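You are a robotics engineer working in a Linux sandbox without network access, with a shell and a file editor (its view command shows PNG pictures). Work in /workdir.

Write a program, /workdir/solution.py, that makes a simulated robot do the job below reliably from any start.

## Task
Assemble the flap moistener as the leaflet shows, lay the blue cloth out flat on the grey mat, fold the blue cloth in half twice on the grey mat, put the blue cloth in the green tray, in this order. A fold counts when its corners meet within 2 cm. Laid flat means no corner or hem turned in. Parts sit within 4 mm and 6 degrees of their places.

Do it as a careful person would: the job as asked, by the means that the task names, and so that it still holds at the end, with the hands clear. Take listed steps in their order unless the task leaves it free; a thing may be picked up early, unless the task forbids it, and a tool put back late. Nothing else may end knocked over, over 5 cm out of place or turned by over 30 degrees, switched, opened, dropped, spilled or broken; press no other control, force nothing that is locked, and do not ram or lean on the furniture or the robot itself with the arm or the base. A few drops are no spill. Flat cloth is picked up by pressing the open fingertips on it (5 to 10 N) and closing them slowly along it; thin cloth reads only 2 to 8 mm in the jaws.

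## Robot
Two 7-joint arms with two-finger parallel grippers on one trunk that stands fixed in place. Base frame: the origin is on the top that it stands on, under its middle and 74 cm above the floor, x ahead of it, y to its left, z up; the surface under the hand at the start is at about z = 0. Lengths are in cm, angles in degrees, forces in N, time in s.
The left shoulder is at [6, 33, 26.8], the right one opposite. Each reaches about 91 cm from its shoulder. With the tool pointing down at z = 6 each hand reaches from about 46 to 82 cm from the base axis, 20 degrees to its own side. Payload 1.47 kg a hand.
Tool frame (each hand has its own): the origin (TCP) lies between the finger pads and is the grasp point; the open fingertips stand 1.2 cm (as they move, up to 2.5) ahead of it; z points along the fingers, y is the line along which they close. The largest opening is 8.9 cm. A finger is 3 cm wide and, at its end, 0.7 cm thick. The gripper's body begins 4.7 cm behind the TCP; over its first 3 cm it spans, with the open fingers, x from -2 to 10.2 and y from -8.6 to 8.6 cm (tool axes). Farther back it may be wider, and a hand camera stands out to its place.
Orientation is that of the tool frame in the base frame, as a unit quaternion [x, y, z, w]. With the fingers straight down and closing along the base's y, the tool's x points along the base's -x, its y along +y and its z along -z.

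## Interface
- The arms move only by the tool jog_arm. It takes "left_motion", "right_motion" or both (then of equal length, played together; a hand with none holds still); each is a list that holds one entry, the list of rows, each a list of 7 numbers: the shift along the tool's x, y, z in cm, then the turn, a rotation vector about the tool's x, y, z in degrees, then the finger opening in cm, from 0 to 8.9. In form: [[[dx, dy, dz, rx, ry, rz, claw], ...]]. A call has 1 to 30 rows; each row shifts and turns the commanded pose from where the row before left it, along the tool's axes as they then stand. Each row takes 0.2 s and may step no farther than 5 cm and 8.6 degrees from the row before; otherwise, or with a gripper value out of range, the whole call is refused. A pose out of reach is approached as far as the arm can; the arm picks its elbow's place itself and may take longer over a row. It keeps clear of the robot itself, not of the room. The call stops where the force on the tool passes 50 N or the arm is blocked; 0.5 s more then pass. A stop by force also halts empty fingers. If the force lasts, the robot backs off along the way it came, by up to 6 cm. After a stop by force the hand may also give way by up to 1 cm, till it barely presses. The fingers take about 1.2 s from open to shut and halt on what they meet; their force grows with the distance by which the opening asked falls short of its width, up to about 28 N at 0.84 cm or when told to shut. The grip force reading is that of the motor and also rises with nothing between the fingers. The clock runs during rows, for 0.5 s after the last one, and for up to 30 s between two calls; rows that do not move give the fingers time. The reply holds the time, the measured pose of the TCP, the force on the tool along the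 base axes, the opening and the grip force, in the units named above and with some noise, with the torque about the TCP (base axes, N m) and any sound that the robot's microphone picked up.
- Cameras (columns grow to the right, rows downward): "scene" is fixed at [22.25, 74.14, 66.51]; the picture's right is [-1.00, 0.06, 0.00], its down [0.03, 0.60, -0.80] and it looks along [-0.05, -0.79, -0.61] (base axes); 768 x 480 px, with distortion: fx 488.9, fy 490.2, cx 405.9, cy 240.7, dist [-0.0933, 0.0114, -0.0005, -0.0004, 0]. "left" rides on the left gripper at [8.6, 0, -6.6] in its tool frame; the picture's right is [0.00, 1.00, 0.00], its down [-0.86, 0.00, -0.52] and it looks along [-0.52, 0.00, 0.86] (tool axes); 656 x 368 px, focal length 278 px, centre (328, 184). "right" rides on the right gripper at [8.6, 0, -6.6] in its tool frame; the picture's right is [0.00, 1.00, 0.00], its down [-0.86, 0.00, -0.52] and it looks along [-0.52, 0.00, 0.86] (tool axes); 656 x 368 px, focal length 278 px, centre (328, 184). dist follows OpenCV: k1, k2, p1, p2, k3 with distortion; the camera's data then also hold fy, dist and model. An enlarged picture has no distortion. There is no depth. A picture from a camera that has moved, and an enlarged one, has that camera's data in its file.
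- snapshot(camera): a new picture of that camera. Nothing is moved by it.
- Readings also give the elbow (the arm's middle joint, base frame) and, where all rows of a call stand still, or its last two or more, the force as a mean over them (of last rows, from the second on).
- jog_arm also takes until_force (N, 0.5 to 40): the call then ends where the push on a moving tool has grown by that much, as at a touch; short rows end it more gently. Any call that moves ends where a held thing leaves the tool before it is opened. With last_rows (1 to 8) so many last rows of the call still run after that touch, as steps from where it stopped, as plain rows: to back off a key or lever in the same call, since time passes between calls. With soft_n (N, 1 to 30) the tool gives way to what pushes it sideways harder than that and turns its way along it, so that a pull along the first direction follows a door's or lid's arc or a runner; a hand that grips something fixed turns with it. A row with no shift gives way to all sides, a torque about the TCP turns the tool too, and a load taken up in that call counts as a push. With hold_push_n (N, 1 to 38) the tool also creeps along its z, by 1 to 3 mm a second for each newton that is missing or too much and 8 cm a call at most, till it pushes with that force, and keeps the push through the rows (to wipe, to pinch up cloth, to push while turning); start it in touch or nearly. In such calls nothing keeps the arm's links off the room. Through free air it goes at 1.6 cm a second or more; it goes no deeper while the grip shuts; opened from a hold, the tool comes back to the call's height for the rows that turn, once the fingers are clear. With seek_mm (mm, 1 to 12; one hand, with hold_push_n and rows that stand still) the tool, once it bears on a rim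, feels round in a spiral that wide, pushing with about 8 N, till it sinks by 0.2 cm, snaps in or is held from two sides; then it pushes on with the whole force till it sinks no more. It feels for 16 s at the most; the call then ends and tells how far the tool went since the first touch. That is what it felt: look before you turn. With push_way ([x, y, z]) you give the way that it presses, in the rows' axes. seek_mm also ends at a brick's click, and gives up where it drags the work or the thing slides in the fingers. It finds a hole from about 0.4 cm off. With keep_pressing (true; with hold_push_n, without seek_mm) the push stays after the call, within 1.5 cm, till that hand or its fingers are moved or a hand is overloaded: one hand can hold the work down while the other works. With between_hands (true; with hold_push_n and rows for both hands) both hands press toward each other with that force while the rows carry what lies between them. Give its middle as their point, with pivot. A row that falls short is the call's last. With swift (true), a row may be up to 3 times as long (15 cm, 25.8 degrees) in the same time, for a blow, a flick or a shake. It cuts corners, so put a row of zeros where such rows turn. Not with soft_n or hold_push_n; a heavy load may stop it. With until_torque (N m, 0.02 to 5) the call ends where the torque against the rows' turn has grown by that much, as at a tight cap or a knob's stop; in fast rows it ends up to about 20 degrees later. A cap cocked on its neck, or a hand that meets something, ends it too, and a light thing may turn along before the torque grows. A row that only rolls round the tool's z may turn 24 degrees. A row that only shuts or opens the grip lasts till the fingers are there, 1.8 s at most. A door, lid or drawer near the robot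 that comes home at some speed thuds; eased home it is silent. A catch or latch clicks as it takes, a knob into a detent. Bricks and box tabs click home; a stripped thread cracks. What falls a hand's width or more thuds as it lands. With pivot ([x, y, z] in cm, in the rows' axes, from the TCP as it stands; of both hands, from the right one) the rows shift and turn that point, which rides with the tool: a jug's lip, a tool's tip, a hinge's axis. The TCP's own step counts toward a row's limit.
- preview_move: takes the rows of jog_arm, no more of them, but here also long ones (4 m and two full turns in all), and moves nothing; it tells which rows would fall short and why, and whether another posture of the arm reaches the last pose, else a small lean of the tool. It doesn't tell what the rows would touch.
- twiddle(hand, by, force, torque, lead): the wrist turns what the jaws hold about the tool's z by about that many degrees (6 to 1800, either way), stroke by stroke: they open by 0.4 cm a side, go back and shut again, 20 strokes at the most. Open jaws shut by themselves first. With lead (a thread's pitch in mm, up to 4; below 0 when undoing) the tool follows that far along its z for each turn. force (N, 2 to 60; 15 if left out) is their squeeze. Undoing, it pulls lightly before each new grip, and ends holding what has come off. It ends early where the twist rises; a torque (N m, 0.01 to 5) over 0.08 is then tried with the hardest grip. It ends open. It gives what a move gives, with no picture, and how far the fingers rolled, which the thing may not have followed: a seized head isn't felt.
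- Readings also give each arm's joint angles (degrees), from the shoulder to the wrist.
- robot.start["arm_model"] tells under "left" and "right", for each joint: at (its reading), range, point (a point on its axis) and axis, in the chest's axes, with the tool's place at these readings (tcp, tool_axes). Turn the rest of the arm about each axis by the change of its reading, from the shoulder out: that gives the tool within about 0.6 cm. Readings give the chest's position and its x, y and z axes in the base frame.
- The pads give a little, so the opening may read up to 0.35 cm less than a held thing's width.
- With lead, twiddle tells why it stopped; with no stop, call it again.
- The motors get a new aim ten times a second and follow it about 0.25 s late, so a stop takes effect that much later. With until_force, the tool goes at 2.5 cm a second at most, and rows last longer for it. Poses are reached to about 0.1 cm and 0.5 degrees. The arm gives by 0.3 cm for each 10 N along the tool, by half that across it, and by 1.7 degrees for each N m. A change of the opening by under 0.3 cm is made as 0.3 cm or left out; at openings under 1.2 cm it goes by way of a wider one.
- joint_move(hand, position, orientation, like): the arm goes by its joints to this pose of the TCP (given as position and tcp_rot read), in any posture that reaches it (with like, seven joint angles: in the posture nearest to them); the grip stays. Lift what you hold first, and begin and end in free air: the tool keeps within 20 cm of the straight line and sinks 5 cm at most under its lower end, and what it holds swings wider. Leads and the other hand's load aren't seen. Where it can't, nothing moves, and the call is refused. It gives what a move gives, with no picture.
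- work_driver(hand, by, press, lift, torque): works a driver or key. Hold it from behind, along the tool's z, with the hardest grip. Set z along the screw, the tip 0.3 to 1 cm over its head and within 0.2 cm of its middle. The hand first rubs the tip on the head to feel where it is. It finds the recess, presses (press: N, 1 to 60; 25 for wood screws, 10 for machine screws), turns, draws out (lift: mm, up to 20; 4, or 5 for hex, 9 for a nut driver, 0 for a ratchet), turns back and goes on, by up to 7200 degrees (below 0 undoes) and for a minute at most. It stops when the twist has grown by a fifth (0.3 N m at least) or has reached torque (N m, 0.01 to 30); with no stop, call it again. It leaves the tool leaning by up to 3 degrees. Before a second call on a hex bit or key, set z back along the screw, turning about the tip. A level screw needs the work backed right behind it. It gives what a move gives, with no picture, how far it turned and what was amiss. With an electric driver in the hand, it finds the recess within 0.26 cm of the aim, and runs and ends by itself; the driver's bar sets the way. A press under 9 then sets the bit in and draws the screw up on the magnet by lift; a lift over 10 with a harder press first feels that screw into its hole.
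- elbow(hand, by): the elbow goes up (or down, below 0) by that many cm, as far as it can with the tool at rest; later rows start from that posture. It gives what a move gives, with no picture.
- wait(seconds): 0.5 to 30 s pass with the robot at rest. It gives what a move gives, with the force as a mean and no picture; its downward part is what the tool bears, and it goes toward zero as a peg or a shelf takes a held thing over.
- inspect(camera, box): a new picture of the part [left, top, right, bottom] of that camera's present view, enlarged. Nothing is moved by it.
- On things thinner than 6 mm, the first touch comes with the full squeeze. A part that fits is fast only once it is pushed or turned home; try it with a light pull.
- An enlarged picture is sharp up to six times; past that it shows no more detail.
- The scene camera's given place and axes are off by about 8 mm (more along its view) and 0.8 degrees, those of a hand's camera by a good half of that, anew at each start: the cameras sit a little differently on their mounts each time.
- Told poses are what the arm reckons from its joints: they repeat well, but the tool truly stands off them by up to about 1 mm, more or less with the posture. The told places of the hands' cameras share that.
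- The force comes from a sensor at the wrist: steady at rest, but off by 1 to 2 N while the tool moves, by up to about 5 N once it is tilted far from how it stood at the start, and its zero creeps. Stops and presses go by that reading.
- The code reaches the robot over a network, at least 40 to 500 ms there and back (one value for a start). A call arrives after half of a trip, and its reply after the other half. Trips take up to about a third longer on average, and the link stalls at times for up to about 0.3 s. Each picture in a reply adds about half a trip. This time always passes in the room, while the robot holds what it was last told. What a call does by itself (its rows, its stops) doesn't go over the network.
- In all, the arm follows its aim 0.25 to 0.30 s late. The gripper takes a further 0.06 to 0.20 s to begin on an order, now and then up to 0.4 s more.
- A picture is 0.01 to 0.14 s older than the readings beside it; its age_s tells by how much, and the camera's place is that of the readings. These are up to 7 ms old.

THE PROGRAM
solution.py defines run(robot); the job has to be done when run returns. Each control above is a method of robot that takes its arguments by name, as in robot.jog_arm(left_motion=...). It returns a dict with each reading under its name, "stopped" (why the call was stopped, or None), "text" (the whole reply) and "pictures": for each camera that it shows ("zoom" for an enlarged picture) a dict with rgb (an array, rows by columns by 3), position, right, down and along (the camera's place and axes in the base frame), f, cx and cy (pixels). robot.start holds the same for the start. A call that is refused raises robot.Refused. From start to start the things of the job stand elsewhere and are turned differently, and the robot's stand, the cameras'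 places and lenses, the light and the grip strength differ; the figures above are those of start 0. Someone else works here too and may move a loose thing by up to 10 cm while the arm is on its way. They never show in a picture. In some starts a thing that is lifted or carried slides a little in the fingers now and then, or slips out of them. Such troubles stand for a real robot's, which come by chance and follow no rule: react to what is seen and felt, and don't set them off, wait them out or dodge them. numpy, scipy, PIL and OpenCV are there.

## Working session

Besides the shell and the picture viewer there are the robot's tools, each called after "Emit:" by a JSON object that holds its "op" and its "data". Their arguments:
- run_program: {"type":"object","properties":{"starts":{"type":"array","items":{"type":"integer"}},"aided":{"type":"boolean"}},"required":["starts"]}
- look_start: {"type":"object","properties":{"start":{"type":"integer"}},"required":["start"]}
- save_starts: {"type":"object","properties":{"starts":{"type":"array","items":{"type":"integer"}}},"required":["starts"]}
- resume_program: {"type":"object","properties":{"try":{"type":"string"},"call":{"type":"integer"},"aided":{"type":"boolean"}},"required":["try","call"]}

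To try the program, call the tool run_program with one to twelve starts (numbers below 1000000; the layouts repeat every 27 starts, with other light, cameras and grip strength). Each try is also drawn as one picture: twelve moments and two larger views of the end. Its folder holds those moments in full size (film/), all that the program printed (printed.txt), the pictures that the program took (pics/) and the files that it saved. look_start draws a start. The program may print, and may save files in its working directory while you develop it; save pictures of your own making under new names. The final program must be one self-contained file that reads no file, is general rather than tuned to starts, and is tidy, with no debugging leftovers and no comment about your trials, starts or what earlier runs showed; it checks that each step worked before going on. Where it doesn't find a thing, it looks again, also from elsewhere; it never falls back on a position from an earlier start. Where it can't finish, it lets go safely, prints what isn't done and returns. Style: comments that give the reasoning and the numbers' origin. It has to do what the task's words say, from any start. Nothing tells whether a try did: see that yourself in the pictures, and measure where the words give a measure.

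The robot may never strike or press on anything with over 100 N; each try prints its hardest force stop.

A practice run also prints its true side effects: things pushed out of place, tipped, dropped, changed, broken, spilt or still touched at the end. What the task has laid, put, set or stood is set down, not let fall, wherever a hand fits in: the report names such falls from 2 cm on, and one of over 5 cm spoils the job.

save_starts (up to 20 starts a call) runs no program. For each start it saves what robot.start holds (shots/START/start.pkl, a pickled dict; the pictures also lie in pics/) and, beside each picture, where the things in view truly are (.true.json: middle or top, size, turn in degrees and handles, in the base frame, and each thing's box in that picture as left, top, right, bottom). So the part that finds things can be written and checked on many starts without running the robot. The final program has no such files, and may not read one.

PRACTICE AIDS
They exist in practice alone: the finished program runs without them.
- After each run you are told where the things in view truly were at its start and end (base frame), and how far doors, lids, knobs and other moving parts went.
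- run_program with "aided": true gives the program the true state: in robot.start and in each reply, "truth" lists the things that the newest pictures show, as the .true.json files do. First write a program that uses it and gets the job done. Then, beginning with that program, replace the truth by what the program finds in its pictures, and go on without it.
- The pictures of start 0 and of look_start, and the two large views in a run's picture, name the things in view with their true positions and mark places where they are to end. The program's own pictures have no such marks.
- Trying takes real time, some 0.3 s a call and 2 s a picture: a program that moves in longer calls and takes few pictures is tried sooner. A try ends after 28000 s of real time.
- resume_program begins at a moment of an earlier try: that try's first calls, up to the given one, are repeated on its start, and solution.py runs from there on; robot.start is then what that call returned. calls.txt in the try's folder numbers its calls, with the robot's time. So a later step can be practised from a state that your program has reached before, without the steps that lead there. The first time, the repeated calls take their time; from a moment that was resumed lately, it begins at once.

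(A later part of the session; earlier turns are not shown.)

View /workdir/view/a.png

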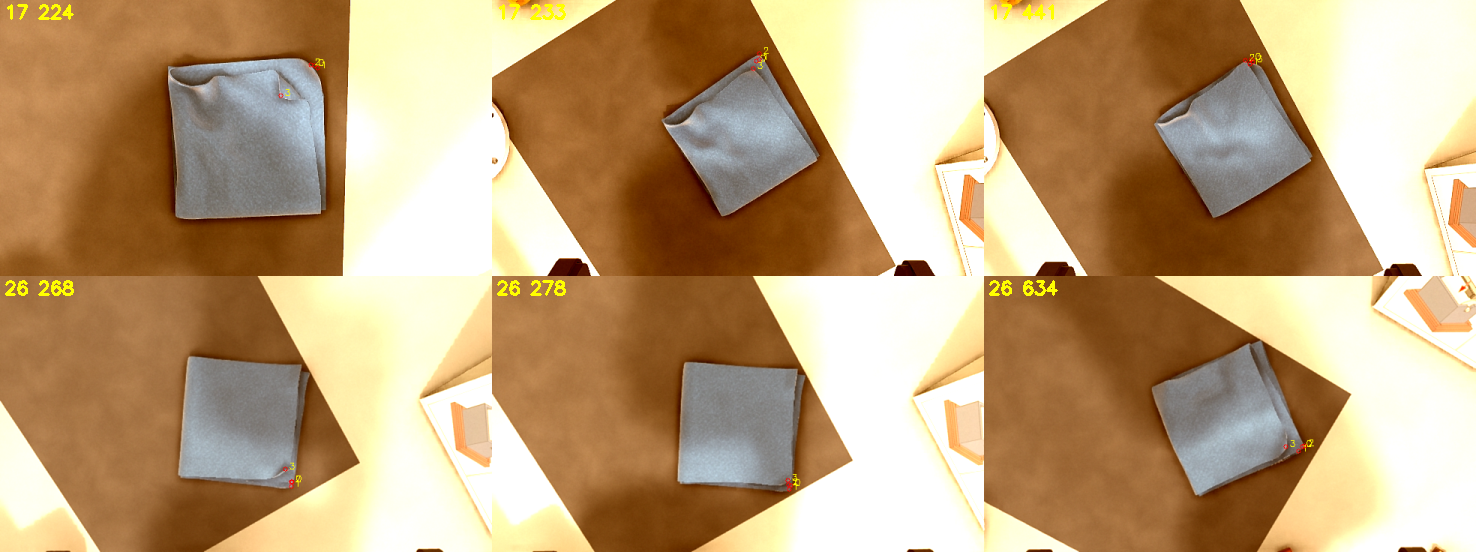

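```bash
cd /workdir; wc -l src/*.py; cat src/k_fold.py
```

```text
   137 src/a_head.py
   172 src/b_arm.py
   358 src/c_robot.py
   143 src/d_camera.py
   205 src/e_room.py
   169 src/f_cloth_see.py
   145 src/g_pair.py
   352 src/h_parts.py
   484 src/i_assemble.py
   561 src/j_cloth.py
   355 src/k_fold.py
    43 src/m_run.py
  3124 total
# ---------------------------------------------------------------------------------------------
# Folding the cloth
# ---------------------------------------------------------------------------------------------

# The more layers a pinch is to take, the more cloth it needs to get the undermost off the mat.
PAIR_PINCH = (7.0, 5.2)          # two corners that lie on each other
CREASE_PINCH = (4.2, 2.8)        # along a crease
CARRY_PINCH = (3.5, 2.5)         # across a crease
AMPLE = 1.3                      # a plan with this score needs no bettering


def size_after(ways):
    """The cloth's extent after these folds: along the first one's direction, and across it."""
    return CLOTH_SIDE / np.array([1 + (len(ways) > 0), 1 + (len(ways) > 1)])


def turned(vectors, angle):
    return [way(heading(vector) + angle) for vector in vectors]


class Folder(Spreader):
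    """Folds the flat cloth twice and puts it in the tray.

    For the first fold both hands lift it by its middle line and lay it down again, so that
    the halves hang level by themselves. For the second they take one end over to the other.
    `ways` are the directions of the folds made so far; the four corners end in the direction of
    their sum.
    """

    # A held corner's way over to the opposite one, as shares of the length, of the height that a
    # taut cloth would allow and of the tilt. Staying under that height spares the lower half.
    ARC = ((0.11, 0.4, 0), (0.22, 0.68, 0.15), (0.48, 0.92, 0.4), (0.72, 0.75, 0.7),
           (0.92, 0.3, 0.95), (1, 0, 1))
    # Tilted outward by 35 degrees at the end, the jaws lay the pinched tip down pointing the
    # right way. Where there is no room for that, they tilt less or askew: (cost, outward, aside).
    TILTS = sorted(((35 - tilt) / 35 + abs(aside) / 80, tilt, aside)
                   for tilt in (35, 23, 12, 0) for aside in (0, 14, -14, 28, -28))

    def __init__(self, rig, mat, centre):
        super().__init__(rig, mat, centre)
        self.half_beds = []
        self.begin([])

    def begin(self, ways):
        """Note that the cloth has these folds now, and that nothing has been done to it since."""
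        self.ways, self.strokes, self.slides, self.cut = ways, 0, 0, 0.0
        self.was_on_mat = self.carried = False

    # ---- plans ----

    def plan_halving(self, quad, floor):
        """(score, poses, grips, how to lay) for lifting the flat cloth by a middle line.

        If it lies a little askew, the lines that halve the angles of its diagonals serve best.
        """
        middle, options = quad.mean(axis=0), []
        for k in range(4):
            along = unit(unit(quad[k] - middle) + unit(quad[k - 1] - middle))
            hems = [((a + b) / 2 - middle) @ along for a, b in (quad[[k, k - 1]], quad[[k - 2, k - 3]])]
            options.append((0, Ridge(middle + along * (hems[0] - 2), left_of(along)),
                            Ridge(middle + along * (hems[1] + 2), left_of(along))))
        span = min(dist(left.xy, right.xy) for _, left, right in options)
        return self.best_lift(HALF, self.half_beds, options, round(span, 1), floor)

    def grip_at(self, quad, index, out, crease):
        """The grip on a corner of the halved cloth, which is to be folded toward `out`."""
        corner, middle = quad[index], quad.mean(axis=0)
        edges = [unit(quad[k % 4] - corner) for k in (index + 1, index - 1)]
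        if (corner - middle) @ crease < 0:
            return Grip(corner, unit(sum(edges)), PAIR_PINCH, 1.8)
        # At the crease the jaws close along it. The hands are 11 cm apart: this one leans away.
        along, across = sorted(edges, key=lambda edge: -abs(edge @ out))
        return Grip(corner + across * 1.8, along, CREASE_PINCH, 2, crease * 18)

    def arc(self, grip, goal, side, tilt):
        """The spots of a hand that lays one corner on another, lets go and backs off."""
        # As the pinch relaxes, the corner creeps on by some 0.3 cm.
        out, low = -goal.inward, 2.0
        end, lean = goal.xy - out * 0.3, grip.lean + tilt @ np.array([out, left_of(out)])
        swing, radius = wrap(heading(out) - heading(grip.inward)), dist(grip.xy, end) / 2
        spots = [Spot(grip.xy + (end - grip.xy) * share, low + height * (radius - low),
                      side + swing * share, 0, grip.lean + (lean - grip.lean) * part, share == 1)
                 for share, height, part in self.ARC]
        back = from_rotvec(at(left_of(lean), 0)) @ UP * 3
        return [*grip.spots(side), *spots, Spot(end, low - 0.4, side + swing, 1.5, lean, True),
                Spot(end + back[:2], low + back[2], side + swing, 1.5, lean, True),
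                Spot(end + back[:2], 9, side + swing, 1.5, lean / 2)]

    def arcs(self, arm, grip, goal, floor):
        """(cost, spots) of the best few arcs on which this hand could take that corner over."""
        found = []
        for side in grip.sides:
            if self.planner.plan([{arm: grip.spots(side)[1]}], floor)[1]:
                arcs = ((cost, self.arc(grip, goal, side, tilt)) for cost, *tilt in self.TILTS)
                found += itertools.islice((
                    (cost, spots) for cost, spots in arcs
                    if self.planner.plan([{arm: spot} for spot in spots[7:10]], floor + cost)[1]), 5)
        return found

    def plan_fold(self, quad, crease, floor):
        """(score, poses, grips, direction) of the best second fold."""
        best = (floor, None, None, None)
        for out in [out for out in normals_of(quad) if abs(out @ crease) < 0.5]:
            order, grips = np.argsort(quad @ out), [self.grip_at(quad, k, out, crease) for k in range(4)]
            goals = {held: next(k for k in order[2:] if (k - held) % 2) for held in order[:2]}
            folded = np.array([(corner + quad[goals.get(k, k)]) / 2 for k, corner in enumerate(quad)])
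            astray = 6 * self.off_mat(folded)
            for held in (order[:2], order[1::-1]) if best[0] + astray < AMPLE else ():
                choices = []
                for arm, k in zip(self.arms, held):
                    choices.append(self.arcs(arm, grips[k], grips[goals[k]], best[0] + astray)
                                   if all(choices) else [])
                for (a, left), (b, right) in sorted(itertools.product(*choices),
                                                    key=lambda pair: pair[0][0] + pair[1][0]):
                    cost = astray + max(a, b) + min(a, b) / 2
                    spots = [dict(zip(self.arms, both)) for both in zip(left, right)]
                    if self.planner.plan(spots[7:8], best[0] + cost + 0.05)[1] is None:
                        continue
                    score, poses = self.planner.plan(spots, best[0] + cost + 0.05)
                    if poses is not None and self.planner.passable(poses):
                        best = (score - cost, poses, dict(zip(self.arms, (grips[k] for k in held))), out)
        return best

    def plan_carry(self, quad, ways, floor):
        """(score, poses, grips, direction) for one hand to take the cloth to the tray.

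        Held by the middle of the second crease, all four layers hang alike and cannot shift. They
        are drawn in over the tray's rim, so that the corners trail and do not stub on its floor.
        """
        best, tray = (floor, None, None, None), self.rig.obstacles["tray"]
        crease = quad[np.argsort(quad @ ways[1])[:2]].mean(axis=0)
        grip = Grip(crease - 0.3 * ways[0], ways[1], CARRY_PINCH, 1)
        hang, ahead = CLOTH_SIDE / 2 - grip.depth, CLOTH_SIDE / 4 - grip.depth
        rim = ahead + tray.half[0]
        for arm, side in itertools.product(self.arms, grip.sides):
            lifting = [*grip.spots(side), Spot(grip.xy + grip.inward, 5, side),
                       Spot(grip.xy + grip.inward * hang * 0.6, hang + 4, side)]
            most, lift = self.planner.plan([{arm: spot} for spot in lifting], best[0] + 0.05)
            for onward in map(way, heading(tray.axes[:, 0]) + np.arange(0, 360, 90)) if lift else ():
                end = tray.centre[:2] + onward * ahead
                swing = wrap(heading(onward) - heading(-grip.inward))
                laying = [Spot(end - onward * back, z, side + swing) for back, z in (
                    (rim + 5, hang + 7), (rim + 4, hang + 1), (rim - 2, hang - 1), (hang - 2.4, 7),
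                    (5.3, 4.5), (2.3, 3.5), (0, 1.0))]
                edge = np.array([at(end - onward * (rim + 4) + left_of(onward) * s, 2) for s in (-7, 0, 7)])
                score, lay = self.planner.plan([{arm: spot} for spot in laying], best[0] + 0.05)
                score = min(score, most) - abs(swing) / 400 + min(self.rig.free(edge) - 1, 0) / 2
                if lay is not None and score > best[0]:
                    best = (score, lift + lay, {arm: grip}, onward)
        return best

    def plan_next(self, quad, ways, floor):
        if len(ways) == 2:
            return self.plan_carry(quad, ways, floor)
        return self.plan_fold(quad, -ways[0], floor) if ways else self.plan_halving(quad, floor)

    def off_mat(self, quad):
        """The share of a rectangle that does not lie on the mat."""
        local = (cover_of(quad, 24) - self.mat[:2]) @ turn(UP, self.mat[2])[:2, :2]
        return float(np.mean((np.abs(local) > np.divide(MAT_SIZE, 2)).any(axis=1)))

    def places(self, ways, now):
        """(cost, corners, ways) of the places on and round the mat that have room for the cloth.

        The flat cloth cannot be turned by much, so it has to keep in line with the mat.
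        """
        options = []
        for u, v, angle in itertools.product(range(-20, 21, 2), range(-12, 21, 2),
                                             range(0, 360, 45) if ways else (-15, 0, 15)):
            middle, toward = self.on_mat(u, v), self.mat[2] + angle
            place = rectangle_at(middle, way(toward), *size_after(ways))
            swing, room = wrap(toward - heading(ways[0])) if ways else 0, self.room_for(place)
            if room > -0.3:
                options.append((3 * self.off_mat(place) + dist(middle, now) / 100 + max(1.5 - room, 0) / 3
                                + (abs(swing) / 300 if ways else abs(angle) / 50),
                                place, turned(ways, swing)))
        return sorted(options, key=lambda option: option[0])

    def site(self, ways, now, floor=-6.0):
        """(corners, ways) at the place that best suits the next step; None if none beats `floor`.

        Where the robot stands close to the mat, the part that is to be lifted may have to
        overhang it.
        """
        best = (floor, None)
        for cost, place, new_ways in self.places(ways, now):
            least = max(best[0] + cost + 0.15, -2.5)
            if least > AMPLE or cost > 2.2:
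                break
            score, poses = self.plan_next(place, new_ways, least)[:2]
            if poses is not None:
                best = (score - cost, (place, new_ways))
        return best[1]

    def lay_out_plans(self):
        """Choose where the halved cloth is to be laid, and from that where the flat one is."""
        site = self.site([way(0)], self.mat[:2])
        goal, ways = (site[0].mean(axis=0), site[1]) if site else (self.mat[:2], [way(self.mat[2])])
        self.half_beds = sorted((
            (4 * self.off_mat(place) + 0.3 * (self.overhang(place) > -1) + dist(place.mean(axis=0), goal) / 40
             + abs(wrap(heading(new[0]) - heading(ways[0]), 180)) / 300, place.mean(axis=0), heading(-new[0]))
            for _, place, new in self.places(ways, goal)), key=lambda bed: bed[0])[:150]
        site = self.site([], self.mat[:2])
        self.home = site[0].mean(axis=0) if site else self.mat[:2]

    # ---- moves ----

    def halve(self, outline, poses, grips, how):
        """Both hands lift the flat cloth by its middle line and lay it down with that ahead."""
        self.pinch(grips, poses, outline)
        self.begin([])
        self.lead(poses[2:4], 2.0)
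        self.lay(poses[4:], how[1])
        self.begin([-way(how[1][2])])

    def mirrored(self, poses, grips, out):
        """The stations over the arc, shifted so that what was pinched off its planned place
        lands mirrored in the fold."""
        misses = {arm: arm.tips()[:2] - grip.xy for arm, grip in grips.items()}
        return [{arm: (p + at(misses[arm] - 2 * share * (misses[arm] @ out) * out, 0), r, claw)
                 for arm, (p, r, claw) in pose.items()}
                for pose, share in zip(poses[2:], [share for share, _, _ in self.ARC] + [1] * 3)]

    def left_behind(self, arm, grip):
        """Whether a layer still lies where this hand has just lifted a corner from."""
        view = self.masked(self.rig.look(arm))
        pixels = view.project(np.array([at(grip.xy - grip.inward * s, 0.15) for s in (1, 1.5, 2)]))
        return np.sum((view.sample(navy(view), pixels[None])[0] > CLOTH_BLUE) & view.shows(pixels)) > 1

    def fold(self, outline, poses, grips, out):
        """Both hands take one end of the halved cloth and lay it on the other."""
        rig, quad = self.rig, outline.quad()
        self.pinch(grips, poses, outline)
        pair = max(grips, key=lambda arm: grips[arm].depth)
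        for wider in (0.5, 1.0, None):
            lying = {arm: (arm.aim_p + 0.5 * UP, arm.aim_r, 0) for arm in grips}
            arc = self.mirrored(poses, grips, out)
            self.lead(arc[:1], 2.0)
            if not self.left_behind(pair, grips[pair]):
                break
            self.lead([lying], 2.0)
            if wider is None:
                raise Trouble("the lower corner does not come up")
            self.gather(pair, grips[pair], poses[1][pair], [wider])
        self.begin([*self.ways, out])
        self.centre = quad.mean(axis=0) + out * np.ptp(quad @ out) / 4
        self.lead(arc[1:-3], 2.0)
        # The jaws open only a little, and slowly, so that they do not flick the corners.
        rig.jog({arm: rig.line((arm.aim_p, arm.aim_r, 0), pose, count=4) + [pose] * 2
                 for arm, pose in arc[-3].items()})
        for arm in self.arms:
            arm.busy = False
        rig.move_both(arc[-2:-1], 1.0)
        rig.move_both(arc[-1:])

    def carry(self, outline, poses, grips, onward):
        """One hand takes the folded cloth and draws it down into the tray."""
        arm, ways = next(iter(grips)), self.ways
        self.pinch(grips, poses[:4], outline)
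        self.begin([])
        self.lead(poses[2:4], 2.0)
        hanging = np.array([(x, 0, z, 2.0) for x in (-6, 0, 6) for z in (6, 13)])
        self.rig.travel(arm, *poses[4][arm], load=hanging)
        self.centre = self.rig.obstacles["tray"].centre[:2]
        self.lead(poses[5:], 1.5)
        self.release([arm])
        self.begin(turned(ways, heading(onward) - heading(-ways[1])))
        self.was_on_mat = self.carried = True

    def bring(self, outline, place, ways):
        """Slide the cloth to this place; the first time, to the nearest one wholly on the mat."""
        if not self.was_on_mat:
            place, ways = next((option[1:] for option in self.places(ways, place.mean(axis=0))
                                if self.overhang(option[1]) < -0.7), (place, ways))
        swing = (wrap(heading(ways[0]) - heading(self.ways[0])) if ways else
                 wrap(heading(normals_of(place)[0]) - heading(normals_of(outline.quad())[0]), 90))
        self.slides += 1
        self.slide(outline, place.mean(axis=0), swing)
        self.ways = ways

    # ---- checks ----

    def misfit(self, outline):
        """By how much the outline's worst side differs from that of the cloth as it should lie."""
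        quad = outline.quad()
        first = self.ways[0] if self.ways else normals_of(quad)[0]
        edges = np.roll(quad, -1, axis=0) - quad
        wanted = [size_after(self.ways)[int(abs(unit(edge) @ first) < 0.7)] for edge in edges]
        return float(np.abs(sides_of(quad) - wanted).max())

    def neaten(self, outline):
        """Smooth the corners that may be curled; False once there is no more to be done."""
        if not self.ways:
            # A flat corner shows up to 0.6 short, and one with an old crease in it a little more.
            # The strokes go on while they help.
            cut, before = -min(map(outline.depth, outline.quad())), self.cut
            helps = self.strokes < 2 or (self.strokes < 5 and (cut < before - 0.25 or cut < 1.45))
            self.cut, worked = cut, helps and self.smooth(outline, min(0.8 + 0.15 * self.strokes, 1.2))
        else:
            # A curl in an upper layer does not show in the outline, so the pinched pair is stroked.
            corner = max(outline.quad(), key=lambda corner: corner @ sum(self.ways))
            worked = (len(self.ways) == 2 and not self.strokes
                      and self.stroke(corner, unit(outline.centre - corner), 7.5))
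        self.strokes += worked
        return worked

    def step(self):
        """Look at the cloth and do the one thing that it needs next; True once it is in the tray."""
        folds = len(self.ways)
        outline = self.look((34, 29.9, 22)[folds], (0.2, 0.4, 0.7)[folds] + 0.4 * self.carried)
        quad, share = outline.quad(), outline.area / size_after(self.ways).prod()
        self.ways = [max(normals_of(quad), key=lambda normal: normal @ old) for old in self.ways]
        misfit, cut = self.misfit(outline), -min(map(outline.depth, quad))
        if share > 0.88 and misfit < 1.8 and self.neaten(outline):
            return False
        if share < 0.93 or misfit > (1.5, LIMIT, LIMIT)[folds] or cut > (1.2, 2.5, 2.5)[folds]:
            loose = sum(self.ways, np.zeros(2))
            self.begin([])
            self.open_out(outline, loose)
            return False
        if folds == 2:
            tray = find_tray(self.rig, [])
            self.planner.refresh()
            if self.carried and tray.inside(quad).min() > 1.0:
                return True
        self.was_on_mat |= self.overhang(quad) < (0.3 if self.slides < 2 else 1.5)
        score, *plan = self.plan_next(quad, self.ways, -2.5)
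        # A slide has to be worth its while, and more so each time.
        enough = score - 3 * self.off_mat(quad) + 0.4 * (1 + self.slides) ** 2
        better = None if self.carried else self.site(
            self.ways, outline.centre, enough if self.was_on_mat and plan[0] else -6.0)
        if better is not None:
            self.bring(outline, *better)
        elif plan[0] is None:
            raise Trouble("the hands have no room for the cloth's next step")
        else:
            (self.halve, self.fold, self.carry)[folds](outline, *plan)
        return False

    def put_away(self):
        self.planner.refresh()
        self.lay_out_plans()
        for _ in range(ROUNDS):
            try:
                if self.step():
                    return
            except Trouble as trouble:
                print(f"cloth: {trouble}; looking again")
                self.put_down()
        raise Trouble("the cloth is not folded in the tray")


ROUNDS = 50
LIMIT = 1.1
```

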